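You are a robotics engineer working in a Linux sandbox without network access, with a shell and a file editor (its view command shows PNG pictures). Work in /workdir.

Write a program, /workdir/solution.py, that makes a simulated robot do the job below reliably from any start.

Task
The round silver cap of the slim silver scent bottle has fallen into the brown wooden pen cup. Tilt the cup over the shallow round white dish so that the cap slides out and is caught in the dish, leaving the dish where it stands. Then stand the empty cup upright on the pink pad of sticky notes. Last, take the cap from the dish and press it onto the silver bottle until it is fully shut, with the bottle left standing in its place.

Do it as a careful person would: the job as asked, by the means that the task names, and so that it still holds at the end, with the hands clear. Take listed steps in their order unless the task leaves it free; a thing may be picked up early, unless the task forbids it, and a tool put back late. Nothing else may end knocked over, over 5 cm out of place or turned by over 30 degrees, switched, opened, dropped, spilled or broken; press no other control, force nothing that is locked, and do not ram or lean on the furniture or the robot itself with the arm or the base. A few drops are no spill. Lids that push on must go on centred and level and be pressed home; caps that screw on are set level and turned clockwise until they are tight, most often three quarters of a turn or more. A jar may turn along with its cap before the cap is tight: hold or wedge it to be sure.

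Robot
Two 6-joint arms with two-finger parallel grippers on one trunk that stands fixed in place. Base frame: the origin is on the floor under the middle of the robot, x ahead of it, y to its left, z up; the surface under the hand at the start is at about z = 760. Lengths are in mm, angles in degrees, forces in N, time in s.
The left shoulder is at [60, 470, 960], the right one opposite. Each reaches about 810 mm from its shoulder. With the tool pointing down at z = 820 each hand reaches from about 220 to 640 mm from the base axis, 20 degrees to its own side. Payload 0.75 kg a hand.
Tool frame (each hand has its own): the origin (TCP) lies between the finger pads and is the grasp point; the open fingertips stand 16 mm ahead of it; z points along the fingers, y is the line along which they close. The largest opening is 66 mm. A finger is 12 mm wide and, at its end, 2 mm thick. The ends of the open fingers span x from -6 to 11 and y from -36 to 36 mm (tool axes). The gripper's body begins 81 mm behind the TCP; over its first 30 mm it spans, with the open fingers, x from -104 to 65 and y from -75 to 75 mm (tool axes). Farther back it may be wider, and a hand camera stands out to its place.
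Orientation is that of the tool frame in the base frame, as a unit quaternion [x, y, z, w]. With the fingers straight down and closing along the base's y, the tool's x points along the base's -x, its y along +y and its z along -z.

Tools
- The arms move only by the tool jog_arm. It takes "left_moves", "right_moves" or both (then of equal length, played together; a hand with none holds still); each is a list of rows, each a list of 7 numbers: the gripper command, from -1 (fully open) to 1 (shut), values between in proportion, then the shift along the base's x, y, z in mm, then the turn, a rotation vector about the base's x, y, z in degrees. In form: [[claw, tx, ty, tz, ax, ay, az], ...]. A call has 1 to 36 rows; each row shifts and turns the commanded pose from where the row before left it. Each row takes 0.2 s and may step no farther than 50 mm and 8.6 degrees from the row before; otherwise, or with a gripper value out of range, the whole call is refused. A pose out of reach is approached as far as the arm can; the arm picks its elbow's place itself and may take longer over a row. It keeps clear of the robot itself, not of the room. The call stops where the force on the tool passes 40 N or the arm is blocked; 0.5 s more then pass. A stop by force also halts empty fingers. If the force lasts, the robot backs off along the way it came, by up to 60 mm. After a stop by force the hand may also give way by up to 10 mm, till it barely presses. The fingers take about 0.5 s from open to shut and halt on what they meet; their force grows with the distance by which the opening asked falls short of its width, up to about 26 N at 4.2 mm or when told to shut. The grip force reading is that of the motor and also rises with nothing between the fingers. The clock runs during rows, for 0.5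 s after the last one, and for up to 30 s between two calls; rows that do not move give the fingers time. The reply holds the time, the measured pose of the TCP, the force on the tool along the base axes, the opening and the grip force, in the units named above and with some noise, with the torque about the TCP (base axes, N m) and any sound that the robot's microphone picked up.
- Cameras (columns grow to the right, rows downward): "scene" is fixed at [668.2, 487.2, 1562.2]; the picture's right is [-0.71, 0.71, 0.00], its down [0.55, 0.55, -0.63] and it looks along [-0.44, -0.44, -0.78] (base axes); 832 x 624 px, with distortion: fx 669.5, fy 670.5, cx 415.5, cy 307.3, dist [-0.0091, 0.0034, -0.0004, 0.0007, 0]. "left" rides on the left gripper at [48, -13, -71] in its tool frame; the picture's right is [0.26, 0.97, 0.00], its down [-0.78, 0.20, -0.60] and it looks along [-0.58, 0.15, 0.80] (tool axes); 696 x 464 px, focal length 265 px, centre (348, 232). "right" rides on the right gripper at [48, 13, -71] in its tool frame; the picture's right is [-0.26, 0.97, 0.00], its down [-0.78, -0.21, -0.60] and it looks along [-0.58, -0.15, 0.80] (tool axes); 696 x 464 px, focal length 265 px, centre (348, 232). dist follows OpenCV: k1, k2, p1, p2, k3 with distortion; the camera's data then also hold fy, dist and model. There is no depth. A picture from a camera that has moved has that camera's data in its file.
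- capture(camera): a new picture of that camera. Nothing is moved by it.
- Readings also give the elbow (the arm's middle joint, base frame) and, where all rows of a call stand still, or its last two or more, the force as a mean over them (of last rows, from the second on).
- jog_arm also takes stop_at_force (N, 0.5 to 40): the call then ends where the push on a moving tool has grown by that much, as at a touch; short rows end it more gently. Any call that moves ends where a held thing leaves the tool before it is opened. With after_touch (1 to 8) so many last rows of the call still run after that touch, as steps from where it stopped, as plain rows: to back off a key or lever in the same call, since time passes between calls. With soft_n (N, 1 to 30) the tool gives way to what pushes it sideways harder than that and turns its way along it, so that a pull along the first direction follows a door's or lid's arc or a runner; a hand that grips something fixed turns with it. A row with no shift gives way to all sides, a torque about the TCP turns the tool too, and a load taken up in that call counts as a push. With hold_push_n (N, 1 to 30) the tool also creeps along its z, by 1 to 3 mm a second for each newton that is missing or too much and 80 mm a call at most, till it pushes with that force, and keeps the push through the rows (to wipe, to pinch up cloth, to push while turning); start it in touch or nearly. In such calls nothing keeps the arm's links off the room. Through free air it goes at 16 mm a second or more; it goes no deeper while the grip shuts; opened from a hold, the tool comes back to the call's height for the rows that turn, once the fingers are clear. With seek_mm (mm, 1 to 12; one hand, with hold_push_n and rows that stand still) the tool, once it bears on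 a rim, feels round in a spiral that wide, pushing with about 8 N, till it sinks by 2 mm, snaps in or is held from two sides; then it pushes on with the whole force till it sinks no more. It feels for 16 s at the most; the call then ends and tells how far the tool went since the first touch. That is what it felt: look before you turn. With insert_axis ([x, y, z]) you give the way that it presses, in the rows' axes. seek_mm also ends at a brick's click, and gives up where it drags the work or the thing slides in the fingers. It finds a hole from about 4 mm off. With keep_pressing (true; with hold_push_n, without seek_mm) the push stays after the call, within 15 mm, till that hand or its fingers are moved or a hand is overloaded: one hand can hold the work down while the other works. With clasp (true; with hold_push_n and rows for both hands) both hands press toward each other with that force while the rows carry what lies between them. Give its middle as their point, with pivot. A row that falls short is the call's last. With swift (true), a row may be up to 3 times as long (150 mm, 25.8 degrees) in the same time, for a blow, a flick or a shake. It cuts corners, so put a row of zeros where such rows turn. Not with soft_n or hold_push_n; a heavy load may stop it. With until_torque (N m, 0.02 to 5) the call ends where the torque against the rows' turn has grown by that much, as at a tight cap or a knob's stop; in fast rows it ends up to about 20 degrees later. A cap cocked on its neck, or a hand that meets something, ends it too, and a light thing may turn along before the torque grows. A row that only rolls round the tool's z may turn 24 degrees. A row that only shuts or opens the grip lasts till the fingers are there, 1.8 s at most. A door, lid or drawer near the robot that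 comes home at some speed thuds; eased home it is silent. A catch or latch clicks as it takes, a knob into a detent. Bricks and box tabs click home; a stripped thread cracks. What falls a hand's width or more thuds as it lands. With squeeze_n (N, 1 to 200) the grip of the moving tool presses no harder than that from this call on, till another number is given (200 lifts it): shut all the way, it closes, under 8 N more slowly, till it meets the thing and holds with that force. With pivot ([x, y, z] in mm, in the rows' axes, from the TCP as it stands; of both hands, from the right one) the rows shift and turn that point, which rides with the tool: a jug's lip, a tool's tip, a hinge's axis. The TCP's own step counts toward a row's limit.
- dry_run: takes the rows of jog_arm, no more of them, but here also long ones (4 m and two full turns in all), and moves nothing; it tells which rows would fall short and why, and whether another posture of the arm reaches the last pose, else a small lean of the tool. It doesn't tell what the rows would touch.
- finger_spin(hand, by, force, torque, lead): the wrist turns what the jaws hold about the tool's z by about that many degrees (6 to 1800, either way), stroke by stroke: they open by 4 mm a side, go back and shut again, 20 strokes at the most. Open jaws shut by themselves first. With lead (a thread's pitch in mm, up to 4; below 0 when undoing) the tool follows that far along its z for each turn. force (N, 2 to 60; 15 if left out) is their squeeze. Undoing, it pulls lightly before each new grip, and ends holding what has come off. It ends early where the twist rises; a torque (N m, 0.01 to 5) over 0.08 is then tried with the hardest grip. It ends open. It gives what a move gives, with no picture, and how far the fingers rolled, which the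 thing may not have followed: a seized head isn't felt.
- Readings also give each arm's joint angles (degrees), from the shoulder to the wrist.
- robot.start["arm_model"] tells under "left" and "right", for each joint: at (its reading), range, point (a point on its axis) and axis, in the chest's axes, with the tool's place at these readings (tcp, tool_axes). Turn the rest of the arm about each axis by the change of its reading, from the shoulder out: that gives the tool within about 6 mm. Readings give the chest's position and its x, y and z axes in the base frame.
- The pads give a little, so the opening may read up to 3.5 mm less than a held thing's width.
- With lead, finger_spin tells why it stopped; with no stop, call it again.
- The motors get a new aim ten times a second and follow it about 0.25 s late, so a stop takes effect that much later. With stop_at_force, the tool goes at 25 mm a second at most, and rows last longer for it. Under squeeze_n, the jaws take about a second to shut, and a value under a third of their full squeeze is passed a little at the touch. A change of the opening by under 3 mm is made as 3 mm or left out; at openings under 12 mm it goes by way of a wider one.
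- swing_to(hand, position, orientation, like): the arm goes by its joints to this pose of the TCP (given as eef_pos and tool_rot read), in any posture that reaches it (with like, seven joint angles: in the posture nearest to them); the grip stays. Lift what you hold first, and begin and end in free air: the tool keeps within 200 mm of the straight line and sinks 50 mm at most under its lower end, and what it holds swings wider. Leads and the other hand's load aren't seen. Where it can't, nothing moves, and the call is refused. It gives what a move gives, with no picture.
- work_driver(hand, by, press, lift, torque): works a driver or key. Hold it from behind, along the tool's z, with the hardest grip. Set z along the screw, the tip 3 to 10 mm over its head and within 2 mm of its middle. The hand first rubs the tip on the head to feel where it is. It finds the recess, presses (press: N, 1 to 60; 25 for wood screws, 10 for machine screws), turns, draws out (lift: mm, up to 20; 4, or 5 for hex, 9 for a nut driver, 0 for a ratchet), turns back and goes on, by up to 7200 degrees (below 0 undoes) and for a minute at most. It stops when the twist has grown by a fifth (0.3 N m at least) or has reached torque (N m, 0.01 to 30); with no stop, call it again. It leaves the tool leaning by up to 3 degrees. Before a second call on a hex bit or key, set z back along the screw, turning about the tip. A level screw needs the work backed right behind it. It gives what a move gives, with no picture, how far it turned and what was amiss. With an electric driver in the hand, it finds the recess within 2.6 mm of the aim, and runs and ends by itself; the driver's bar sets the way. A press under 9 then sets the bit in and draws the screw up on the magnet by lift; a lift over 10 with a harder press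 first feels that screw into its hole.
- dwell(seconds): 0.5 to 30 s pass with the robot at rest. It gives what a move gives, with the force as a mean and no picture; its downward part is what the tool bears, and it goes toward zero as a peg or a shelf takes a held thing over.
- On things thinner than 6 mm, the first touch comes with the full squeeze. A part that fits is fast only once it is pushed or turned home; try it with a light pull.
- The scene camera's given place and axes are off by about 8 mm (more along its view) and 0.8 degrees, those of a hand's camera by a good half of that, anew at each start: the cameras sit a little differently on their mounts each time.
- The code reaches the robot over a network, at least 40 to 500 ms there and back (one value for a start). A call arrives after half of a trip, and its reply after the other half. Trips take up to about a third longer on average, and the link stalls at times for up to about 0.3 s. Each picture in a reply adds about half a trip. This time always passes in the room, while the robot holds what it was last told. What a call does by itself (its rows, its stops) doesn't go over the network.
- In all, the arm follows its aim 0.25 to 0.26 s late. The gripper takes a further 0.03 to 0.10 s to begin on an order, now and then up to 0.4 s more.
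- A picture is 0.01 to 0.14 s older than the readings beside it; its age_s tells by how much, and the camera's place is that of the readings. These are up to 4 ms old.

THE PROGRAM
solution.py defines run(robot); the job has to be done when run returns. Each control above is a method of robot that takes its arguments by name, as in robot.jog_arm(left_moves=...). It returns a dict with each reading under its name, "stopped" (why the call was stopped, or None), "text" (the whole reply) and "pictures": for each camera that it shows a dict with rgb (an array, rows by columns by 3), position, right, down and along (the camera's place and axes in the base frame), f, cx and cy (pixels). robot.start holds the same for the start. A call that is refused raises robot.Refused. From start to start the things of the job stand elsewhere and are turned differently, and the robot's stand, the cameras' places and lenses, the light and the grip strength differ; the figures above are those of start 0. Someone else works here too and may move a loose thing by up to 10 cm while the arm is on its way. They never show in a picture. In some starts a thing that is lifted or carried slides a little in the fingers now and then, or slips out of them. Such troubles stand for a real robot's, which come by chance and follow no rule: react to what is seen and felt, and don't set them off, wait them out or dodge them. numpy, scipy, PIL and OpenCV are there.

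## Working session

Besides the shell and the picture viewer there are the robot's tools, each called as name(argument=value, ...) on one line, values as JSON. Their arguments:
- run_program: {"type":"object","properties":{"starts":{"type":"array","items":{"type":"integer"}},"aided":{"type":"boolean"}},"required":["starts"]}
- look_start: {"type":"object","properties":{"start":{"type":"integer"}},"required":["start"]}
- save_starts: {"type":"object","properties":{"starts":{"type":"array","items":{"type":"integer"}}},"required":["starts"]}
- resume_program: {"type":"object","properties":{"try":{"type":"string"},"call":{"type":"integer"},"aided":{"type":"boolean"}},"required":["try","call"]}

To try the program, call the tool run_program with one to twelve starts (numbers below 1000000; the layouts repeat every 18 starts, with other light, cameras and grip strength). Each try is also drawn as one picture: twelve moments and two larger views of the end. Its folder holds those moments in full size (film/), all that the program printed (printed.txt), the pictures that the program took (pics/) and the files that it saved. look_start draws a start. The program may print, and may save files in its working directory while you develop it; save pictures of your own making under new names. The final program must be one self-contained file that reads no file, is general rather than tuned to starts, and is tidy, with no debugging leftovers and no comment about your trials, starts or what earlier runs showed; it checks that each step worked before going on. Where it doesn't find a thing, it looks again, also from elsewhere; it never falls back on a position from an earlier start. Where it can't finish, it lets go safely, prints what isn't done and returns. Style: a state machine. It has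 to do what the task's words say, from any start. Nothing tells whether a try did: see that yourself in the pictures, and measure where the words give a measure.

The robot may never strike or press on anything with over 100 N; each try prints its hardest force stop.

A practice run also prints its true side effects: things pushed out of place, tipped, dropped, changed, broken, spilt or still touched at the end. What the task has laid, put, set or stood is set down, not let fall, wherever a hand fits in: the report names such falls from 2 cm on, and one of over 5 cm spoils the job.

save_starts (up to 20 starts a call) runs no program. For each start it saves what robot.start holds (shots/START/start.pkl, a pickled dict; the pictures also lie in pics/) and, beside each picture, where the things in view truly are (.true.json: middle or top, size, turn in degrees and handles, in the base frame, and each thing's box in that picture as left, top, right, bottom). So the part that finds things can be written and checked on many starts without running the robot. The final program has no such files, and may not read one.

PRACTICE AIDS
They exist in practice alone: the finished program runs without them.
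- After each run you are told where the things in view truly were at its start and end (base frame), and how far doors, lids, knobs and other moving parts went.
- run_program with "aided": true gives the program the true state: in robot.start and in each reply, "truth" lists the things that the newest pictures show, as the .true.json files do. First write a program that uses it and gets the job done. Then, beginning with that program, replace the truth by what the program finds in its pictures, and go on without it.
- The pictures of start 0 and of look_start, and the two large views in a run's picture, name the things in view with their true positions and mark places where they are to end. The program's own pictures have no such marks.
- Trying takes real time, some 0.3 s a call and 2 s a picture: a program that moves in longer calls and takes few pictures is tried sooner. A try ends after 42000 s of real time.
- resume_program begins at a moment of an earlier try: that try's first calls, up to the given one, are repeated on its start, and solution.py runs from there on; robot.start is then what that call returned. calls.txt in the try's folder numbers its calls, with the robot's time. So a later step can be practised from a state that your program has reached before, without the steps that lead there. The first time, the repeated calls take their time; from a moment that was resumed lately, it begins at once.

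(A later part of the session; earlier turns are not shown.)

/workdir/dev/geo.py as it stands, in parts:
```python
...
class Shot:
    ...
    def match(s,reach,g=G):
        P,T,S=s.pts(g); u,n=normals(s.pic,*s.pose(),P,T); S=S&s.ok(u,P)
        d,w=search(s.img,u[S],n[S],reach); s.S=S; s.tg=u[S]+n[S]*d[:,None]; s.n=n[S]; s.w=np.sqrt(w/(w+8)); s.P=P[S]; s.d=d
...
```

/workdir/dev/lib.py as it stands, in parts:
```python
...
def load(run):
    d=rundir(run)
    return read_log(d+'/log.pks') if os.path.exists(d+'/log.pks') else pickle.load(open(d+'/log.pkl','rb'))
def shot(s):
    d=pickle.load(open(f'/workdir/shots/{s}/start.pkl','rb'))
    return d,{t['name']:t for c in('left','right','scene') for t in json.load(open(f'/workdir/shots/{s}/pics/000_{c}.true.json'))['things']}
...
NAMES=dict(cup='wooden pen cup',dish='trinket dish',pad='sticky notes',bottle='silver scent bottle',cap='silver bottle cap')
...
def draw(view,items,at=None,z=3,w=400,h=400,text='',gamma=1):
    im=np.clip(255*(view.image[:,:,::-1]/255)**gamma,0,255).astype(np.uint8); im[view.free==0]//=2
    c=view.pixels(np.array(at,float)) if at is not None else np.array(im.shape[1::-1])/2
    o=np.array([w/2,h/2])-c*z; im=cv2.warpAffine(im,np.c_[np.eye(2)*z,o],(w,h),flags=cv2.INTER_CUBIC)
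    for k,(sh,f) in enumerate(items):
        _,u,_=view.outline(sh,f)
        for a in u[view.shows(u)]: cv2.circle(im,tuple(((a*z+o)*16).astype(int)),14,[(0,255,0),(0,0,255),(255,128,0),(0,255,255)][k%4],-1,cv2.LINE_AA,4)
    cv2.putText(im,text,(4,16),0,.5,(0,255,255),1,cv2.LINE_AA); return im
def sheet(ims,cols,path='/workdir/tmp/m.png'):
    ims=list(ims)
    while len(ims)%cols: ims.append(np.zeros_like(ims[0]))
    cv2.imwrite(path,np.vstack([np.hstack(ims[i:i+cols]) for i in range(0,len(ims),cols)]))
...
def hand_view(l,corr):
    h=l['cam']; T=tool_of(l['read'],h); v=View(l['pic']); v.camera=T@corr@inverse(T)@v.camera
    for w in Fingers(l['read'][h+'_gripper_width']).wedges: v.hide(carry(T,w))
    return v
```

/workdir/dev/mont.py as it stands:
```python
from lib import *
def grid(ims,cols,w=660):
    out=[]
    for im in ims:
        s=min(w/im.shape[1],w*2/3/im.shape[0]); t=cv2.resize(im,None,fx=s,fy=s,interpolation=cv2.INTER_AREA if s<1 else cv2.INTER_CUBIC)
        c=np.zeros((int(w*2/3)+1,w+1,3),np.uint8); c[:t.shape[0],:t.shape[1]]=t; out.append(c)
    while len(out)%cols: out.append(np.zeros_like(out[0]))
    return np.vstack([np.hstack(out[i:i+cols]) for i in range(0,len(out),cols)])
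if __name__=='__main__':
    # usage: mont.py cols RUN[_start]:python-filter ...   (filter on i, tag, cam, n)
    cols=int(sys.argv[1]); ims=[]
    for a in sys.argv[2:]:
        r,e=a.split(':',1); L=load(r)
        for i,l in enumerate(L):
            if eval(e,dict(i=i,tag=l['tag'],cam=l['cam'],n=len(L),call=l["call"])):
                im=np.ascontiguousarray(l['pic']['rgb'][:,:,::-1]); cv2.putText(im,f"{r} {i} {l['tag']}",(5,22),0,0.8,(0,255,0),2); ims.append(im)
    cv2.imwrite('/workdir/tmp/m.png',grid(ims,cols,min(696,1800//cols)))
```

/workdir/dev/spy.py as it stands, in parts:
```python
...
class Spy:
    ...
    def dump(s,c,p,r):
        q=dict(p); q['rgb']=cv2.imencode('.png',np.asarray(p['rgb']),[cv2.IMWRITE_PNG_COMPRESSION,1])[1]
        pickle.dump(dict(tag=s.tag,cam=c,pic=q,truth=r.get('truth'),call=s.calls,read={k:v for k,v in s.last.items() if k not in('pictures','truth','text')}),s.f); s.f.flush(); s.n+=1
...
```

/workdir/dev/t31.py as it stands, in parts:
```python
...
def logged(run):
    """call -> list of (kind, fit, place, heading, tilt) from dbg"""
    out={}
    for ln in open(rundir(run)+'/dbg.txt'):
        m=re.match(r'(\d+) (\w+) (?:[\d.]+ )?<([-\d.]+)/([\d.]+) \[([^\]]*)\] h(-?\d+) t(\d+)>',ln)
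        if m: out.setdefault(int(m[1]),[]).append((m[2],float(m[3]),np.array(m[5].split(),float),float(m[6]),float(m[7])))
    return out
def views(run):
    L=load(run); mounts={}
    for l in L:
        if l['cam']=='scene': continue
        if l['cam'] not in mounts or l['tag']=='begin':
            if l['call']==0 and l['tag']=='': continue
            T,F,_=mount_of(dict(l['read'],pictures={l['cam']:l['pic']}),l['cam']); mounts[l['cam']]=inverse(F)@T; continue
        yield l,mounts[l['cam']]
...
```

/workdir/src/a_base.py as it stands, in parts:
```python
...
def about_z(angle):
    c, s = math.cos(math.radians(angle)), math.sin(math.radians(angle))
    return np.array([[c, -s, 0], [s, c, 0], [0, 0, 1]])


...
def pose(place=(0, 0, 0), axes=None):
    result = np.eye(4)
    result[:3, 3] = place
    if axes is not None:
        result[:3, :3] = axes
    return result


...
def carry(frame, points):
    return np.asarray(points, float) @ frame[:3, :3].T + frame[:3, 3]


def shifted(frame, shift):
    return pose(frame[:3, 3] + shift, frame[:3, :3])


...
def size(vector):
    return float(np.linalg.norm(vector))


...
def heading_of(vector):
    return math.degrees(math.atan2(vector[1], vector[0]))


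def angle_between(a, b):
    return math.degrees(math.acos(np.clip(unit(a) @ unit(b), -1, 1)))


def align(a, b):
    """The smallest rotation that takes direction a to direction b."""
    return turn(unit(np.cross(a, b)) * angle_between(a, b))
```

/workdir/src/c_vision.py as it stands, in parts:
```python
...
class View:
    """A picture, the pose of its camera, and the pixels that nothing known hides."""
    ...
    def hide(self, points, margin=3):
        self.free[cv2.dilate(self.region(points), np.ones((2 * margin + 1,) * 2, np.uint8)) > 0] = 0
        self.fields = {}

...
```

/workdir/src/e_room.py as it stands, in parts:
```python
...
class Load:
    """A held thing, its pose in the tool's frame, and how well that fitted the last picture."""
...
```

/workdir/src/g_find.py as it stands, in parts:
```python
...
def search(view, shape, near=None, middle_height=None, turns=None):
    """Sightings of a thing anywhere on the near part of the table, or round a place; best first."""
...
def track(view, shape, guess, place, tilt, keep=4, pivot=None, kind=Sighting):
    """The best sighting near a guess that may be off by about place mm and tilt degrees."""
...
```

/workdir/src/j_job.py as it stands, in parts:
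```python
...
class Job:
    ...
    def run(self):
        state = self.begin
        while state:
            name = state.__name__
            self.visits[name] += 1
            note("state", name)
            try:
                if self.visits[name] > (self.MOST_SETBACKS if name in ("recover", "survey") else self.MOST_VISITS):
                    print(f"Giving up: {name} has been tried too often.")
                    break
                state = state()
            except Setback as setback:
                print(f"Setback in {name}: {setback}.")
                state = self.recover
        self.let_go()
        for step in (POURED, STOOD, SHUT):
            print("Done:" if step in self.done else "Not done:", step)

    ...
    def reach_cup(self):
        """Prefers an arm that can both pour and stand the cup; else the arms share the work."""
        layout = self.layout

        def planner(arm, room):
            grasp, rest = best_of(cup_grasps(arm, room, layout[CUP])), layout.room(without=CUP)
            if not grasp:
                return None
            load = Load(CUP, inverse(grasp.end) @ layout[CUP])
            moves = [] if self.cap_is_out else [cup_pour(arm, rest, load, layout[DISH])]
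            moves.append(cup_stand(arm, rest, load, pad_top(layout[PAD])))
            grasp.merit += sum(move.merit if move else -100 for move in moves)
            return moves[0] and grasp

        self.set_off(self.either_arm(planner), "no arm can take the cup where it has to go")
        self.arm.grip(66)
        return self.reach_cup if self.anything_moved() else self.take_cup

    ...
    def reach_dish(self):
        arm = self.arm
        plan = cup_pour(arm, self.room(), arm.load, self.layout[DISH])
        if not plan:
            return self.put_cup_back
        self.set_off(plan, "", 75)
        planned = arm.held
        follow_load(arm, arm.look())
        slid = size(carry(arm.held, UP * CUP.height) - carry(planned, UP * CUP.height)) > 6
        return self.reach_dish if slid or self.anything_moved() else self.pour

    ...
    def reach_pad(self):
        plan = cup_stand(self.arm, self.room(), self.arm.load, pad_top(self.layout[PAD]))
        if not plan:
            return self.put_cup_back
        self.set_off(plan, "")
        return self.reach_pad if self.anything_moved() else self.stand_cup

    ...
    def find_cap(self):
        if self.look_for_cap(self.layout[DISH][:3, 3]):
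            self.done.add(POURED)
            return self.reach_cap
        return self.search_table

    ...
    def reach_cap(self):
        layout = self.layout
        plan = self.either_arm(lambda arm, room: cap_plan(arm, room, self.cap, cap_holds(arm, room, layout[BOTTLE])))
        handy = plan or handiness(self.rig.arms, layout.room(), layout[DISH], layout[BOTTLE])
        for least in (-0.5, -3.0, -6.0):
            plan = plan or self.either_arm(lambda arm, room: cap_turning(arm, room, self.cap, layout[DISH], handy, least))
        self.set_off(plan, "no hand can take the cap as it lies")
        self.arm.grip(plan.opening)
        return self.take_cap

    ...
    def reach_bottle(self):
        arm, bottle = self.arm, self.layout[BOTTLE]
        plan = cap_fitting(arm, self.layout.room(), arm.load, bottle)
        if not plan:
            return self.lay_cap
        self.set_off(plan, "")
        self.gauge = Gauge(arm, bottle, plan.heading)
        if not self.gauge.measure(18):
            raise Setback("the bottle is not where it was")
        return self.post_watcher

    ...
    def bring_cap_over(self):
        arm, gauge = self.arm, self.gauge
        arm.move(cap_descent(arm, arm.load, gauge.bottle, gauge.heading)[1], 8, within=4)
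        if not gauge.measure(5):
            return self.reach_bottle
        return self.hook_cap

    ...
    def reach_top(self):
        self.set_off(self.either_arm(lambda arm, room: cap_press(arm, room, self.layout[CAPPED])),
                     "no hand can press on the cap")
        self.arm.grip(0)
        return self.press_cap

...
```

run_program(starts=[2,17,12,3,11], aided=true)

```text
start 2: the program ran to its end; ended at 327 s after 224 calls; force stops 0; side effects: none; picture: runs/037_start2/film.png
truly, at the start (base frame, mm): wooden pen cup middle [422.0, 152.0, 812.0], turned -168.0 degrees; trinket dish middle [495.0, 41.0, 772.0], turned -1.0 degrees; sticky notes middle [561.0, 240.0, 765.0], turned 5.0 degrees; silver scent bottle middle [429.0, -139.0, 819.0], turned -4.0 degrees; silver bottle cap middle [422.0, 152.0, 787.0], turned -168.0 degrees
truly, at the end (base frame, mm): wooden pen cup middle [554.0, 241.0, 822.0], turned -130.0 degrees; trinket dish middle [494.0, 36.0, 772.0], turned -3.0 degrees; sticky notes middle [561.0, 240.0, 765.0], turned 5.0 degrees; silver scent bottle middle [429.0, -138.0, 819.0], turned -6.0 degrees; silver bottle cap middle [429.0, -138.0, 886.0], turned 11.0 degrees; teaspoon middle [590.0, -420.0, 767.0], turned -78.0 degrees
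truly, parts that move: dial turns from 0 (shut) to 355 (open) degrees: 0 at the start, 0 to 0 on the way, 0 at the end; spray bottle trigger turns from 0 (shut) to 20 (open) degrees: -0 at the start, -0 to -0 on the way, -0 at the end; kettle switch turns from 0 (shut) to 14 (open) degrees: 0 at the start, 0 to 0 on the way, 0 at the end
+++

start 17: the program ran to its end; ended at 314 s after 205 calls; force stops 0; side effects: none; picture: runs/037_start17/film.png
truly, at the start (base frame, mm): wooden pen cup middle [397.0, 133.0, 812.0], turned -86.0 degrees; trinket dish middle [472.0, -9.0, 772.0], turned -108.0 degrees; sticky notes middle [457.0, 238.0, 765.0], turned -90.0 degrees; silver scent bottle middle [420.0, -122.0, 819.0], turned 130.0 degrees
truly, at the end (base frame, mm): wooden pen cup middle [467.0, 230.0, 822.0], turned 14.0 degrees; trinket dish middle [472.0, -9.0, 772.0], turned -108.0 degrees; sticky notes middle [457.0, 238.0, 765.0], turned -90.0 degrees; silver scent bottle middle [419.0, -122.0, 819.0], turned 131.0 degrees; teaspoon middle [540.0, -370.0, 767.0], turned -78.0 degrees; silver bottle cap middle [419.0, -122.0, 886.0], turned 153.0 degrees
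truly, parts that move: dial turns from 0 (shut) to 355 (open) degrees: 0 at the start, 0 to 0 on the way, 0 at the end; kettle switch turns from 0 (shut) to 14 (open) degrees: 0 at the start, 0 to 0 on the way, 0 at the end; spray bottle trigger turns from 0 (shut) to 20 (open) degrees: -0 at the start, -0 to -0 on the way, -0 at the end; desk fan vanes turns from 0 (shut) to 180 (open) degrees: 0 at the start, 0 to 0 on the way, 0 at the end; kettle lid turns from 0 (shut) to 82 (open) degrees: -0 at the start, -0 to -0 on the way, -0 at the end
Setback in find_cap: the dish is not where it was. Setback in lay_cap: the dish is not where it was. +++

start 12: the program ran to its end; ended at 291 s after 168 calls; force stops 0; side effects: none; picture: runs/037_start12/film.png
truly, at the start (base frame, mm): wooden pen cup middle [433.0, 176.0, 812.0], turned 36.0 degrees; trinket dish middle [447.0, 10.0, 772.0], turned -36.0 degrees; sticky notes middle [460.0, 312.0, 765.0], turned -97.0 degrees; silver scent bottle middle [464.0, -138.0, 819.0], turned 40.0 degrees; silver bottle cap middle [433.0, 176.0, 787.0], turned 36.0 degrees; mug middle [645.0, -330.0, 807.0], turned -80.0 degrees; teaspoon middle [540.0, -370.0, 767.0], turned -78.0 degrees
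truly, at the end (base frame, mm): wooden pen cup middle [463.0, 310.0, 822.0], turned 39.0 degrees; trinket dish middle [447.0, 10.0, 772.0], turned -36.0 degrees; sticky notes middle [460.0, 312.0, 765.0], turned -97.0 degrees; silver scent bottle middle [463.0, -139.0, 819.0], turned 39.0 degrees; teaspoon middle [540.0, -370.0, 767.0], turned -78.0 degrees; silver bottle cap middle [463.0, -139.0, 886.0], turned -57.0 degrees; power bank middle [565.0, 525.0, 771.0], turned 108.0 degrees; mobile phone middle [575.0, 425.0, 765.0], turned 76.0 degrees; lid middle [720.0, -510.0, 970.0], turned -90.0 degrees
truly, parts that move: dial turns from 0 (shut) to 355 (open) degrees: 0 at the start, 0 to 0 on the way, 0 at the end; kettle switch turns from 0 (shut) to 14 (open) degrees: 0 at the start, 0 to 0 on the way, 0 at the end; kettle lid turns from 0 (shut) to 82 (open) degrees: -0 at the start, -0 to -0 on the way, -0 at the end
+++

start 3: the program ran to its end; ended at 291 s after 189 calls; force stops 0; side effects: none; picture: runs/037_start3/film.png
truly, at the start (base frame, mm): wooden pen cup middle [423.0, 146.0, 812.0], turned -28.0 degrees; trinket dish middle [466.0, -8.0, 772.0], turned 115.0 degrees; sticky notes middle [443.0, 295.0, 765.0], turned -96.0 degrees; silver scent bottle middle [471.0, -178.0, 819.0], turned -50.0 degrees; silver bottle cap middle [423.0, 146.0, 787.0], turned -29.0 degrees
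truly, at the end (base frame, mm): wooden pen cup middle [444.0, 293.0, 822.0], turned -26.0 degrees; trinket dish middle [466.0, -8.0, 772.0], turned 115.0 degrees; sticky notes middle [443.0, 295.0, 765.0], turned -97.0 degrees; silver scent bottle middle [471.0, -178.0, 819.0], turned -50.0 degrees; silver bottle cap middle [471.0, -178.0, 886.0], turned 69.0 degrees; teaspoon middle [590.0, -420.0, 767.0], turned -78.0 degrees
truly, parts that move: dial turns from 0 (shut) to 355 (open) degrees: 0 at the start, 0 to 0 on the way, 0 at the end; kettle switch turns from 0 (shut) to 14 (open) degrees: 0 at the start, 0 to 0 on the way, 0 at the end
+++

start 11: the program ran to its end; ended at 241 s after 151 calls; force stops 0; side effects: none; picture: runs/037_start11/film.png
truly, at the start (base frame, mm): wooden pen cup middle [415.0, 67.0, 812.0], turned 141.0 degrees; trinket dish middle [431.0, -117.0, 772.0], turned -87.0 degrees; sticky notes middle [544.0, 11.0, 765.0], turned -156.0 degrees; silver scent bottle middle [429.0, -221.0, 819.0], turned -70.0 degrees; silver bottle cap middle [415.0, 67.0, 787.0], turned 141.0 degrees; mobile phone middle [625.0, 275.0, 765.0], turned 76.0 degrees
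truly, at the end (base frame, mm): wooden pen cup middle [546.0, 12.0, 822.0], turned 134.0 degrees; trinket dish middle [431.0, -117.0, 772.0], turned -87.0 degrees; sticky notes middle [544.0, 11.0, 765.0], turned -156.0 degrees; silver scent bottle middle [429.0, -221.0, 819.0], turned -70.0 degrees; silver bottle cap middle [429.0, -221.0, 886.0], turned 27.0 degrees; teaspoon middle [590.0, -520.0, 767.0], turned -78.0 degrees
truly, parts that move: kettle switch turns from 0 (shut) to 14 (open) degrees: 0 at the start, 0 to 0 on the way, 0 at the end; kettle lid turns from 0 (shut) to 82 (open) degrees: -0 at the start, -0 to -0 on the way, -0 at the end
+++
```

```bash
cd /workdir/dev; cat > sm.py <<'E'
"""Condensed view of dbg.txt: sm.py RUN_START ..."""
import re,sys,glob
for a in sys.argv[1:]:
    r,_,s=a.partition('_')
    for d in sorted(glob.glob(f'/workdir/runs/{int(r):03d}_start{s or "*"}')):
        out=[d.split('/')[-1]+':']; fits=[]
        def flush():
            if fits: out.append('('+' '.join(f'{k}{min(v for kk,v in fits if kk==k):.2f}' for k in dict.fromkeys(k for k,_ in fits))+')'); fits.clear()
        for ln in open(d+'/dbg.txt'):
            if m:=re.match(r'-- (\w+) (\d+)',ln):
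                flush()
                if m[1] in('take_cap','lay_cap','hook_cap','press_cap','recover','search_table','put_cup_back','pour','take_cup','stand_cup','find_cap','post_watcher'): out.append(f'{m[1].upper()}@{m[2]}')
            elif m:=re.match(r'\d+ plan (\w)\w+ \[(.*?)\] spare (\S+) pitch (\S+)',ln): flush(); out.append(f"[{m[1]} e{m[2].split()[2]} s{m[3]} p{m[4]}]")
            elif 'plan None' in ln: out.append('[NONE]')
            elif m:=re.match(r'\d+ hooked \[(.*?)\] .*\| (.*)',ln): flush(); out.append('hk'+m[1].split()[2]+' '+re.sub(r' +',' ',m[2]))
            elif m:=re.match(r"\d+ moved (\['.*?\])",ln): out.append('MOVED'+m[1])
            elif m:=re.match(r'\d+ glitter (\S+)',ln): out.append('g'+m[1])
            elif m:=re.match(r'\d+ find (\w+) <([\d.]+)',ln):
                if float(m[2])<.65: out.append(f'find-{m[1]}{m[2]}')
            elif m:=re.match(r'\d+ (load|cup|cap|pad|dish|bottle|capped|post|cross|stood) (?:[\d.]+ )?<([-\d.]+)',ln):
                fits.append((m[1],float(m[2])))
                if m[1]=='load' and (n:=re.search(r'> \[(.*?)\] \[(.*?)\]',ln)):
                    v=[abs(float(x)) for x in n[1].split()]; w=[abs(float(x)) for x in n[2].split()]
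                    if max(v)>4 or max(w)>5: out.append(f'SLID{max(v):.0f}/{max(w):.0f}@{ln.split()[0]}')
            elif ln.startswith(('Setback','Giving','Not done','Traceback')): flush(); out.append('!!'+ln.strip()[:70])
            elif m:=re.search(r'\[call (\d+) .*?(heard: \w+|stopped)',ln): out.append(f'<{m[2][-4:]}@{m[1]}>')
        flush(); print(*out); print()
E
python3 sm.py 37
```

```text
037_start11: [r e74. s8 p33] TAKE_CUP@10 (cup1.05 load1.34) [r e103. s4 p-8] (load1.23) POUR@26 <thud@36> (load1.29) g0.83 [r e66. s11 p33] STAND_CUP@49 SLID7/4@50 (load1.15 pad1.13 stood1.26) FIND_CAP@62 [r e91. s23 p85] (dish0.86 cap0.82) [r e72. s-0 p79] TAKE_CAP@66 (cap0.64 load0.82) [r e137. s48 p0] (load0.79 bottle0.54) POST_WATCHER@88 [l e56. s12 p40] (post0.52) (load0.75 bottle0.91) HOOK_CAP@94 (load0.63 bottle0.61 cross0.45) hk-6. [ 3. 4. 113.] t17 b1 [r e94. s49 p86] PRESS_CAP@129 <snap@142> (capped0.80)

037_start12: [l e130. s8 p33] TAKE_CUP@10 (cup1.10 load1.28) [l e84. s4 p-8] (load1.27) POUR@32 (load1.24) g0.93 [l e139. s11 p33] STAND_CUP@52 (load1.11 pad1.11 stood1.27) FIND_CAP@63 [l e84. s35 p72] (dish0.81 cap0.47) [r e72. s-0 p50] TAKE_CAP@72 (cap0.54 load0.71) [r e121. s50 p13] (load0.67 bottle0.65) POST_WATCHER@96 [l e83. s16 p40] (post0.59) (load0.72 bottle0.65 cross0.45) HOOK_CAP@102 (load0.65 bottle0.76 cross0.47) hk-6.4 [ 2. 3. 111.] t18 b1 [r e80. s47 p78] PRESS_CAP@137 <snap@156> (capped0.77)

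037_start17: [l e115. s8 p33] TAKE_CUP@10 (cup0.68 load0.72) [l e77. s4 p-8] (load0.75) POUR@28 <thud@36> (load0.82) g0.90 [l e130. s11 p33] STAND_CUP@49 (load0.76 pad0.34 stood1.11) FIND_CAP@62 [l e65. s35 p72] (dish0.55) !!Setback in find_cap: the dish is not where it was. RECOVER@66 FIND_CAP@70 [l e65. s35 p72] (dish0.64 cap0.54) [r e67. s2 p61] TAKE_CAP@75 (cap0.79 load0.80) LAY_CAP@87 [r e65. s7 p65] (load0.87 dish0.55) !!Setback in lay_cap: the dish is not where it was. RECOVER@89 LAY_CAP@91 [r e65. s6 p65] (load0.90 dish0.54) FIND_CAP@102 [l e69. s35 p72] (dish0.72 cap0.54) [l e61. s0 p69] TAKE_CAP@107 (cap0.85 load0.81) [l e75. s15 p-0] (load0.64 bottle0.55) POST_WATCHER@125 [r e116. s22 p40] (post0.56) (load0.69 bottle0.72 cross0.44) HOOK_CAP@134 (load0.63 bottle0.53 cross0.63) hk-6.5 [ 2. -3. 113.] t15 b1 [r e78. s49 p86] PRESS_CAP@173 <snap@194> (capped0.84)

037_start2: [l e128. s8 p33] TAKE_CUP@10 (cup1.11 load1.22) [l e88. s4 p-8] (load1.23) POUR@33 (load1.21) g0.97 [l e112. s11 p33] STAND_CUP@55 (load1.10 pad1.11 stood1.24) FIND_CAP@69 [l e79. s35 p72] (dish0.90 cap0.86) [r e63. s-6 p53] TAKE_CAP@76 (cap0.85 load0.85) LAY_CAP@99 [r e63. s8 p52] (load0.74 dish0.68) FIND_CAP@113 [l e79. s35 p72] (dish0.86 cap0.46) [l e64. s1 p71] TAKE_CAP@118 (cap0.66 load0.75) [l e74. s36 p0] (load0.67 bottle0.52) POST_WATCHER@138 [r e130. s16 p40] (post0.50) (load0.64 bottle0.76) HOOK_CAP@146 (load0.51 bottle0.71) hk-7.8 [ 4. -3. 111.] t17 b0 [r e82. s49 p86] PRESS_CAP@186 <snap@206> (capped0.85)

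037_start3: [l e126. s8 p33] TAKE_CUP@10 (cup1.07 load1.30) [l e84. s4 p-8] (load1.23) POUR@32 SLID6/1@46 (load1.27) g0.93 [l e140. s11 p37] STAND_CUP@52 (load1.06 pad1.10 stood1.21) FIND_CAP@63 [l e74. s35 p72] (dish0.92 cap0.76) [l e69. s3 p59] TAKE_CAP@69 (cap0.78 load0.66) LAY_CAP@81 [l e73. s0 p43] (load0.56 dish1.00) FIND_CAP@96 [l e76. s35 p72] (dish0.88 cap0.82) [r e53. s-0 p69] TAKE_CAP@102 (cap0.84 load0.80) [r e131. s52 p-0] (load0.75 bottle0.53) POST_WATCHER@119 [l e74. s23 p40] (post0.53) (load0.66 bottle0.81 cross0.48) HOOK_CAP@125 (load0.67 bottle0.67 cross0.32) hk-5.8 [ 4. 1. 113.] t17 b0 [r e84. s47 p78] PRESS_CAP@159 <snap@177> (capped0.84)
```

```bash
cd /workdir/dev; grep -n "pad <\|dish <" ../runs/037_start17/dbg.txt | cut -c1-110; python3 mont.py 3 "37_17:call in (11,50,66,89,127) or i==5"
```

```text
7:5 find dish <1.05/1.00 [471.6 -26.5 767.8] h103 t2> <0.84/1.00 [474.  -31.7 761.3] h68 t1> | 
8:5 find pad <1.15/1.00 [458.4 224.5 762.4] h124 t1> <0.52/1.00 [470.2 224.4 762.4] h86 t1> | 
37:50 pad <0.55/0.32 [475.3 249.1 768. ] h62 t1> | pad [457.0, 238.0, 765.0] t0 cup [469.0, 212.0, 848.0] t4
39:53 pad <0.62/0.38 [479.4 250.4 762.5] h-12 t3> | pad [457.0, 238.0, 765.0] t0 cup [472.0, 230.0, 846.0] t3
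41:55 pad <0.44/0.50 [475.  251.7 764.3] h-24 t2> | pad [457.0, 238.0, 765.0] t0 cup [471.0, 231.0, 834.0] t3
43:58 pad <0.34/0.62 [478.2 252.1 763.5] h-22 t1> | pad [457.0, 238.0, 765.0] t0 cup [471.0, 230.0, 828.0] t3
47:66 dish <0.55/0.94 [475.4  -4.5 756.8] h124 t2> | dish [472.0, -9.0, 772.0] t0
54:72 dish <0.64/0.84 [480.  -12.6 758.1] h-27 t4> | dish [472.0, -9.0, 772.0] t0
69:89 dish <0.55/0.50 [470.8  -5.8 763.6] h-63 t1> | dish [472.0, -9.0, 772.0] t0
78:93 dish <0.63/0.53 [473.5  -5.2 759.3] h75 t0> | dish [472.0, -9.0, 772.0] t0
80:95 dish <0.54/0.52 [472.8  -5.5 759.7] h-174 t1> | dish [472.0, -9.0, 772.0] t0
82:97 dish <0.64/0.58 [472.6  -6.5 760.3] h-120 t1> | dish [472.0, -9.0, 772.0] t0
84:99 dish <0.69/0.58 [472.4  -6.4 760.4] h-124 t1> | dish [472.0, -9.0, 772.0] t0
87:105 dish <0.72/0.78 [474.1  -4.8 761.3] h33 t2> | dish [472.0, -9.0, 772.0] t0
```

View /workdir/tmp/m.png

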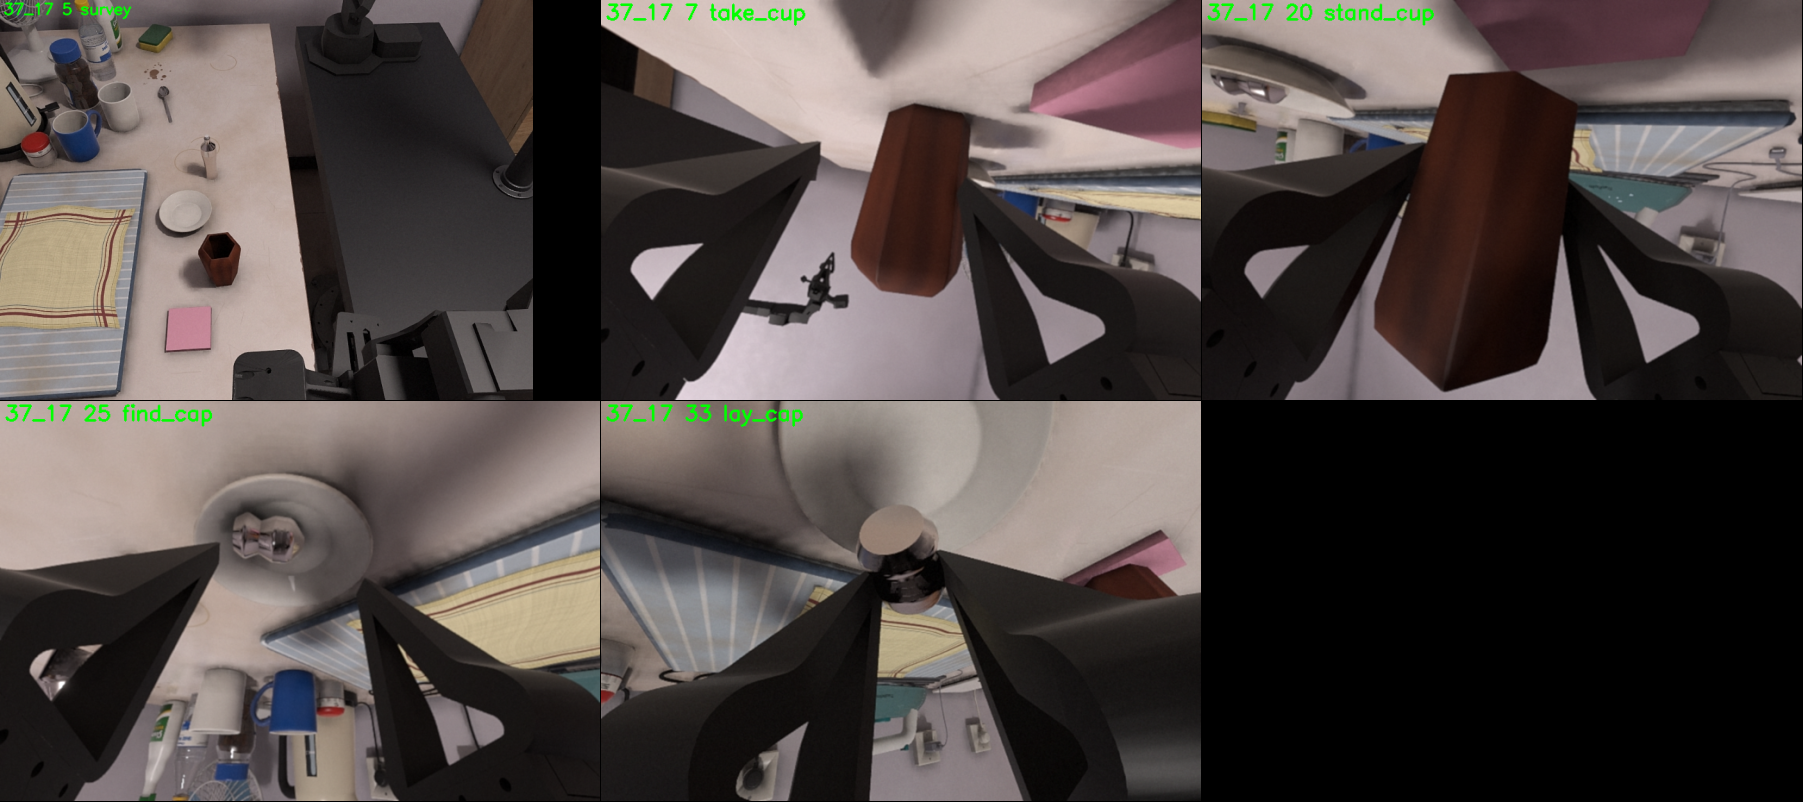

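```bash
cd /workdir/dev; python3 - <<'E'
from t31 import *
for s in range(18):
    d,T=shot(s); print(s,*[(c[0],round(p['f']),p.get('model'),None if p.get('dist') is None else np.round(p['dist'],3).tolist()) for c,p in d['pictures'].items()], T[NAMES['cup']]['size'],T[NAMES['pad']]['size'],T[NAMES['dish']]['size'])
E
head -4 ../runs/037_start17/dbg.txt; sed -n '12,20p' ../runs/037_start17/dbg.txt | cut -c1-140
```

```text
0 ('s', 670, 'radial', [-0.009, 0.003, -0.0, 0.001, 0.0]) ('r', 265, None, None) ('l', 265, None, None) [77.0, 67.0, 105.0] [76.0, 76.0, 10.0] [110.0, 110.0, 24.0]
1 ('s', 675, 'radial', [-0.009, 0.003, -0.0, 0.001, 0.0]) ('r', 265, None, None) ('l', 265, None, None) [77.0, 67.0, 105.0] [76.0, 76.0, 10.0] [110.0, 110.0, 24.0]
2 ('s', 838, 'radial', [-0.009, 0.003, -0.0, 0.001, 0.0]) ('r', 265, None, None) ('l', 265, None, None) [77.0, 67.0, 105.0] [76.0, 76.0, 10.0] [110.0, 110.0, 24.0]
3 ('s', 838, 'radial', [-0.009, 0.003, -0.0, 0.001, 0.0]) ('r', 265, None, None) ('l', 265, None, None) [77.0, 67.0, 105.0] [76.0, 76.0, 10.0] [110.0, 110.0, 24.0]
4 ('s', 783, 'radial', [-0.009, 0.003, -0.0, 0.001, 0.0]) ('r', 265, None, None) ('l', 265, None, None) [77.0, 67.0, 105.0] [76.0, 76.0, 10.0] [110.0, 110.0, 24.0]
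5 ('s', 838, 'radial', [-0.009, 0.003, -0.0, 0.001, 0.0]) ('r', 265, None, None) ('l', 265, None, None) [77.0, 67.0, 105.0] [76.0, 76.0, 10.0] [110.0, 110.0, 24.0]
6 ('s', 838, 'radial', [-0.009, 0.003, -0.0, 0.001, 0.0]) ('r', 265, None, None) ('l', 265, None, None) [77.0, 67.0, 105.0] [76.0, 76.0, 10.0] [110.0, 110.0, 24.0]
7 ('s', 639, 'radial', [-0.009, 0.003, -0.0, 0.001, 0.0]) ('r', 265, None, None) ('l', 265, None, None) [77.0, 67.0, 105.0] [76.0, 76.0, 10.0] [110.0, 110.0, 24.0]
8 ('s', 699, 'radial', [-0.009, 0.003, -0.0, 0.001, 0.0]) ('r', 265, None, None) ('l', 265, None, None) [77.0, 67.0, 105.0] [76.0, 76.0, 10.0] [110.0, 110.0, 24.0]
9 ('s', 743, 'radial', [-0.009, 0.003, -0.0, 0.001, 0.0]) ('r', 265, None, None) ('l', 265, None, None) [77.0, 67.0, 105.0] [76.0, 76.0, 10.0] [110.0, 110.0, 24.0]
10 ('s', 675, 'radial', [-0.009, 0.003, -0.0, 0.001, 0.0]) ('r', 265, None, None) ('l', 265, None, None) [77.0, 67.0, 105.0] [76.0, 76.0, 10.0] [110.0, 110.0, 24.0]
11 ('s', 809, 'radial', [-0.009, 0.003, -0.0, 0.001, 0.0]) ('r', 265, None, None) ('l', 265, None, None) [77.0, 67.0, 105.0] [76.0, 76.0, 10.0] [110.0, 110.0, 24.0]
12 ('s', 762, 'radial', [-0.009, 0.003, -0.0, 0.001, 0.0]) ('r', 265, None, None) ('l', 265, None, None) [77.0, 67.0, 105.0] [76.0, 76.0, 10.0] [110.0, 110.0, 24.0]
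13 ('s', 764, 'radial', [-0.009, 0.003, -0.0, 0.001, 0.0]) ('r', 265, None, None) ('l', 265, None, None) [77.0, 67.0, 105.0] [76.0, 76.0, 10.0] [110.0, 110.0, 24.0]
14 ('s', 745, 'radial', [-0.009, 0.003, -0.0, 0.001, 0.0]) ('r', 265, None, None) ('l', 265, None, None) [77.0, 67.0, 105.0] [76.0, 76.0, 10.0] [110.0, 110.0, 24.0]
15 ('s', 737, 'radial', [-0.009, 0.003, -0.0, 0.001, 0.0]) ('r', 265, None, None) ('l', 265, None, None) [77.0, 67.0, 105.0] [76.0, 76.0, 10.0] [110.0, 110.0, 24.0]
16 ('s', 724, 'radial', [-0.009, 0.003, -0.0, 0.001, 0.0]) ('r', 265, None, None) ('l', 265, None, None) [77.0, 67.0, 105.0] [76.0, 76.0, 10.0] [110.0, 110.0, 24.0]
17 ('s', 680, 'radial', [-0.009, 0.003, -0.0, 0.001, 0.0]) ('r', 265, None, None) ('l', 265, None, None) [77.0, 67.0, 105.0] [76.0, 76.0, 10.0] [110.0, 110.0, 24.0]
-- begin 0 0.0
1 mount 1.32 [ 4.4  2.6 -4.2] | 
3 mount 1.34 [-2.1 -2.5  8.6] | 
-- survey 4 8.1
10 moved [] | cup [397.0, 133.0, 812.0] t0 dish [472.0, -9.0, 772.0] t0 pad [457.0, 238.0, 765.0] t0 bottle [420.0, -122.0, 819.0] t0
-- take_cup 10 21.5
11 cup <0.81/0.98 [413.2 129.7 760.6] h3 t3> [17.1  8.8  0.6] [-0.4  2.8 -7.6] | cup [397.0, 133.0, 812.0] t0
14 cup <0.83/1.00 [412.3 133.9 767.1] h29 t4> [-0.8  4.2  6.4] [-1.8  0.6 -1.6] | cup [397.0, 133.0, 812.0] t0
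17 cup <0.81/1.00 [412.4 132.8 767.7] h29 t4> [ 0.1 -1.1  0.6] [-0.5  0.3 -4.3] | cup [398.0, 131.0, 812.0] t0
19 cup <0.68/0.91 [412.6 128.8 769.8] h34 t5> [ 0.2 -4.   2.1] [-0.6 -0.3 -4. ] | cup [400.0, 123.0, 812.0] t0
23 load <0.72/0.77 [414.1 127.6 786.3] h31 t4> [-0.5  0.8  0.6] [2.6 0.3 1.5] 62.90 | cup [402.0, 122.0, 829.0] t0
-- reach_dish 23 31.6
23 plan left [  57.   54.   77. -135.   60.  -22.] spare 4 pitch -8  | 
```

```bash
cd /workdir/dev; sed -n '5,11p' ../runs/037_start17/dbg.txt | cut -c1-140; cat > t36.py <<'E'
from t31 import *
ims=[]
for l,m in views('37_17'):
    if l['call'] in(11,19,50):
        v=hand_view(l,m); e=logged('37_17')[l['call']][0]; best=None
        for a in range(0,60,6):
            f=pose(e[2],align(UP,aim(e[3],e[4]-90)[:,2])@about_z(a)); s=track(v,CUP,f,5,3); print(round(s.fit,2),end=' ')
            if not best or s.fit>best.fit: best=s
        print(best.frame[:3,3],heading_of(best.frame[:3,0]),angle_between(best.frame[:3,2],UP))
        ims.append(draw(v,[(CUP,best.frame)],carry(best.frame,CUP.middle),1.3,560,560,f'{best.fit:.2f}'))
l=load('37_17')[5]; v=View(l['pic']); T={t['name']:t for t in l['truth']}; c=T[NAMES['cup']]; print(c)
F=search(v,CUP); print([(round(f.fit,2),round(heading_of(f.frame[:3,0]))) for f in F[:3]])
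ims.append(draw(v,[(CUP,F[0].frame)],carry(F[0].frame,CUP.middle),5,560,560))
sheet(ims,4)
E
python3 t36.py
```

```text
5 moved [] | cup [397.0, 133.0, 812.0] t0 dish [472.0, -9.0, 772.0] t0 pad [457.0, 238.0, 765.0] t0 bottle [420.0, -122.0, 819.0] t0
5 find cup <1.16/1.00 [396.  120.9 769. ] h156 t0> <0.53/1.00 [396.  109.7 758.7] h123 t1> | 
5 find dish <1.05/1.00 [471.6 -26.5 767.8] h103 t2> <0.84/1.00 [474.  -31.7 761.3] h68 t1> | 
5 find pad <1.15/1.00 [458.4 224.5 762.4] h124 t1> <0.52/1.00 [470.2 224.4 762.4] h86 t1> | 
5 find bottle <0.76/1.00 [ 418.9 -147.2  761.1] h-95 t1> <0.37/1.00 [ 528.9 -348.2  759.3] h111 t0> | 
-- reach_cup 5 8.1
5 plan left [ 29.  35. 115. -78. -45.  35.] spare 8 pitch 33  | 
0.81 0.8 0.75 0.81 0.81 0.81 1.19 1.19 1.19 0.79 [411.98 140.21 765.41] 38.3973280643327 3.590241865764539
1.05 0.91 0.79 0.74 0.69 0.69 0.77 0.73 1.05 1.05 [410.54 124.89 768.27] 54.099058285889676 3.93880361068424
1.18 1.19 1.18 1.19 0.76 0.74 0.69 0.7 0.71 0.73 [476.69 228.83 796.23] 8.622770217056269 1.354021409407947
{'name': 'wooden pen cup', 'centre': [397.0, 133.0, 812.0], 'size': [77.0, 67.0, 105.0], 'yaw': -86.0, 'tilt': 0, 'foot_top_z': [760.0, 865.0]}
[(1.16, 35), (0.53, 20), (0.34, 20)]
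```

View /workdir/tmp/m.png

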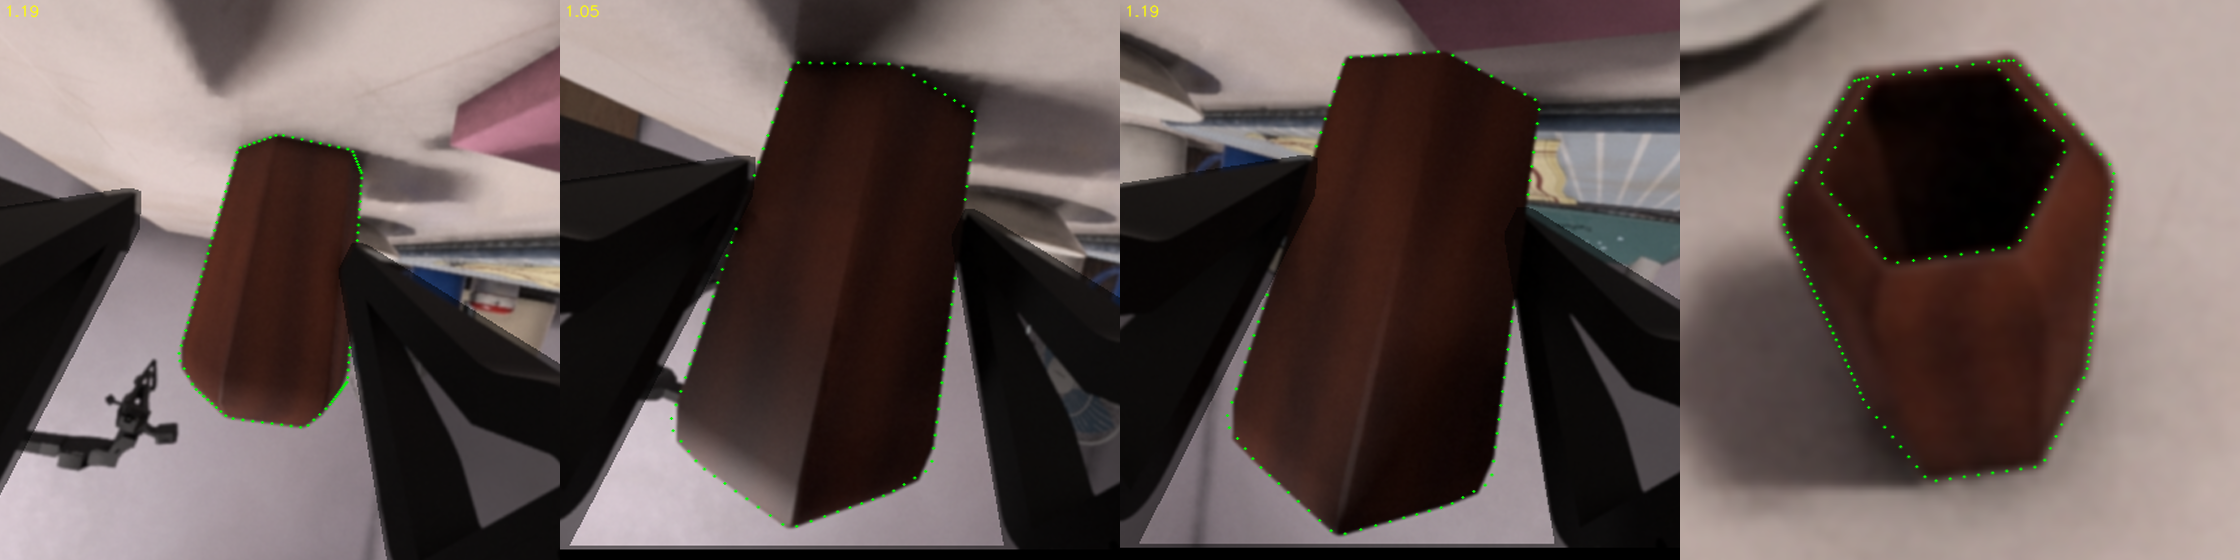

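```bash
cd /workdir/dev; cat > t37.py <<'E'
from t31 import *
import functools
def cases():
    D=[]
    for run in '35_2 35_6 35_10 36_0 36_6 36_8 37_2 37_3 37_11 37_12 37_17'.split():
        lg=logged(run); prev=None; seen=set()
        for l,m in views(run):
            first=l['tag']!=prev; prev=l['tag']
            k={'take_cup':('cup',CUP),'stand_cup':('pad',PAD),'find_cap':('dish',DISH),'reach_bottle':('bottle',BOTTLE),'post_watcher':('post',BOTTLE),'press_cap':('capped',CAPPED)}.get(l['tag'])
            if not first or not k or k[0] in seen: continue
            e=[x for x in lg.get(l['call'],[]) if x[0]==k[0]]
            if not e: continue
            seen.add(k[0]); v=hand_view(l,m); e=e[0]
            for x in lg[l['call']]:
                if x[0]=='load':
                    sh=CUP if k[0]=='pad' else CAP; v.hide(carry(pose(x[2],aim(x[3],x[4]-90)),Load(sh,np.eye(4)).points),4)
            T={t['name']:t for t in l['truth']}; yaw=T[NAMES[k[0]]]['yaw'] if k[0] in('cup','pad') else 0
            f=pose(e[2],about_z(yaw)); rng=np.random.default_rng(0)
            best=max((track(v,k[1],shifted(f,rng.normal(0,[8,8,2])*(i>0)),8,2.5,keep=8) for i in range(8)),key=lambda s:s.merit)
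            D.append((run,k[0],l,m,[x for x in lg[l['call']] if x[0]=='load'],best.frame,best.fit,best.share,yaw))
    return D
if not os.path.exists('/workdir/tmp/first.pkl'): pickle.dump(cases(),open('/workdir/tmp/first.pkl','wb'))
SH=dict(cup=CUP,pad=PAD,dish=DISH,bottle=BOTTLE,post=BOTTLE,capped=CAPPED)
def evaluate(fn,kinds=SH,n=4):
    res={}
    for run,k,l,m,loads,f,fit,share,yaw in pickle.load(open('/workdir/tmp/first.pkl','rb')):
        if k not in kinds: continue
        v=hand_view(l,m); rng=np.random.default_rng(1); o=''; t=time.time()
        for x in loads: v.hide(carry(pose(x[2],aim(x[3],x[4]-90)),Load(CUP if k=='pad' else CAP,np.eye(4)).points),4)
        for i in range(n):
            top=UP*(NECK if k in('bottle','post','capped') else 0)
            g=pose([*(carry(f,top)[:2]+about_z(rng.uniform(0,360))[:2,0]*rng.uniform(10,26)),TABLE],about_z(yaw+rng.normal(0,3)))
            s=fn(v,k,SH[k],g); e=size(carry(s.frame,top)-carry(f,top)); o+='.' if e<3 else 'o' if e<7 else 'X' if s.fit>GOOD_FIT[SH[k]]-.1 else 'x'
        res.setdefault(k,[]).append((o,fit,(time.time()-t)/n))
    for k,r in res.items(): print(f'{k:7}',*[a for a,_,_ in r],f'{np.mean([t for _,_,t in r]):.1f}s',np.round([b for _,b,_ in r],2))
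if __name__=='__main__':
    P=dict(cup=(12,2.5,4,None),pad=(10,2,4,None),dish=(10,2,4,None),bottle=(18,2.8,8,UP*NECK),post=(16,2.5,8,None),capped=(12,2,8,UP*CAPPED.height))
    evaluate(lambda v,k,sh,g:track(v,sh,g,*P[k]))
E
time python3 t37.py
```

```text
cup     .... .... .... .... .... o... .... .... .... .... X... 0.0s [1.17 1.24 1.32 1.23 1.21 1.22 1.19 1.24 1.22 1.27 1.19]
pad     X.xX xX.x x.XX XXXX XXoX XooX XoXX XXoX X..o XXXX XXxX 0.0s [1.2  1.26 1.32 1.32 1.12 1.15 1.17 1.24 1.18 1.12 0.58]
dish    .... .... ...X .... .... ...X .... o... ...x .... ..X. 0.0s [0.89 0.93 0.91 0.96 0.93 0.91 0.9  0.93 0.87 0.82 0.8 ]
bottle  X... x... .... o... x... x... x... x... X... ..xo 0.1s [0.79 0.67 0.87 0.46 0.58 0.52 0.54 0.54 0.65 0.55]
post    .... .... .... .... oooo .... ..oo .... .... .... 0.1s [0.58 0.57 0.6  0.58 0.61 0.52 0.53 0.53 0.6  0.59]
capped  X.XX x.oX .XXX oXXX XX.o .... ...X ..o. oXXX 0.2s [0.76 0.8  0.84 0.85 0.87 0.89 0.81 0.8  0.87]
real	1m12.327s
user	1m11.950s
sys	0m0.447s
```

```bash
cd /workdir/dev; cat > t38.py <<'E'
from t37 import *
def locate(view, shape, guess, pivot=None, sp=12, d=6, pen=0.002,keep=3):
    steps=np.arange(-2,3)*sp
    seen=[track(view,shape,shifted(guess,(x,y,0)),d,2.5,keep,pivot) for x in steps for y in steps if math.hypot(x,y)<2.4*sp]
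    best=max(seen,key=lambda e:e.merit-pen*size((e.frame-guess)[:3,3]*[1,1,2]))
    return max(best,track(view,shape,best.frame,4,2,pivot=pivot),key=lambda e:e.merit)
PV=dict(bottle=UP*NECK,post=UP*NECK,capped=UP*CAPPED.height)
evaluate(lambda v,k,sh,g:locate(v,sh,g,PV.get(k)),n=3)
E
time python3 t38.py
```

```text
cup     ... ... ... ... ... ... ... ... ... ... ... 0.6s [1.17 1.24 1.32 1.23 1.21 1.22 1.19 1.24 1.22 1.27 1.19]
pad     X.o ..o ... XXX X.o ... ..o ... ... XXX XXX 0.6s [1.2  1.26 1.32 1.32 1.12 1.15 1.17 1.24 1.18 1.12 0.58]
dish    ... ... ... ... ... ... ... ... ... ... ... 0.5s [0.89 0.93 0.91 0.96 0.93 0.91 0.9  0.93 0.87 0.82 0.8 ]
bottle  ... ... ... ..o ... ... ... ... ... ... 1.0s [0.79 0.67 0.87 0.46 0.58 0.52 0.54 0.54 0.65 0.55]
post    .Xo ... ... ... ... ... ... ... ... ... 1.1s [0.58 0.57 0.6  0.58 0.61 0.52 0.53 0.53 0.6  0.59]
capped  ... ... ... ... ... ... ... ... ... 1.3s [0.76 0.8  0.84 0.85 0.87 0.89 0.81 0.8  0.87]
real	2m38.649s
user	2m38.624s
sys	0m0.176s
```

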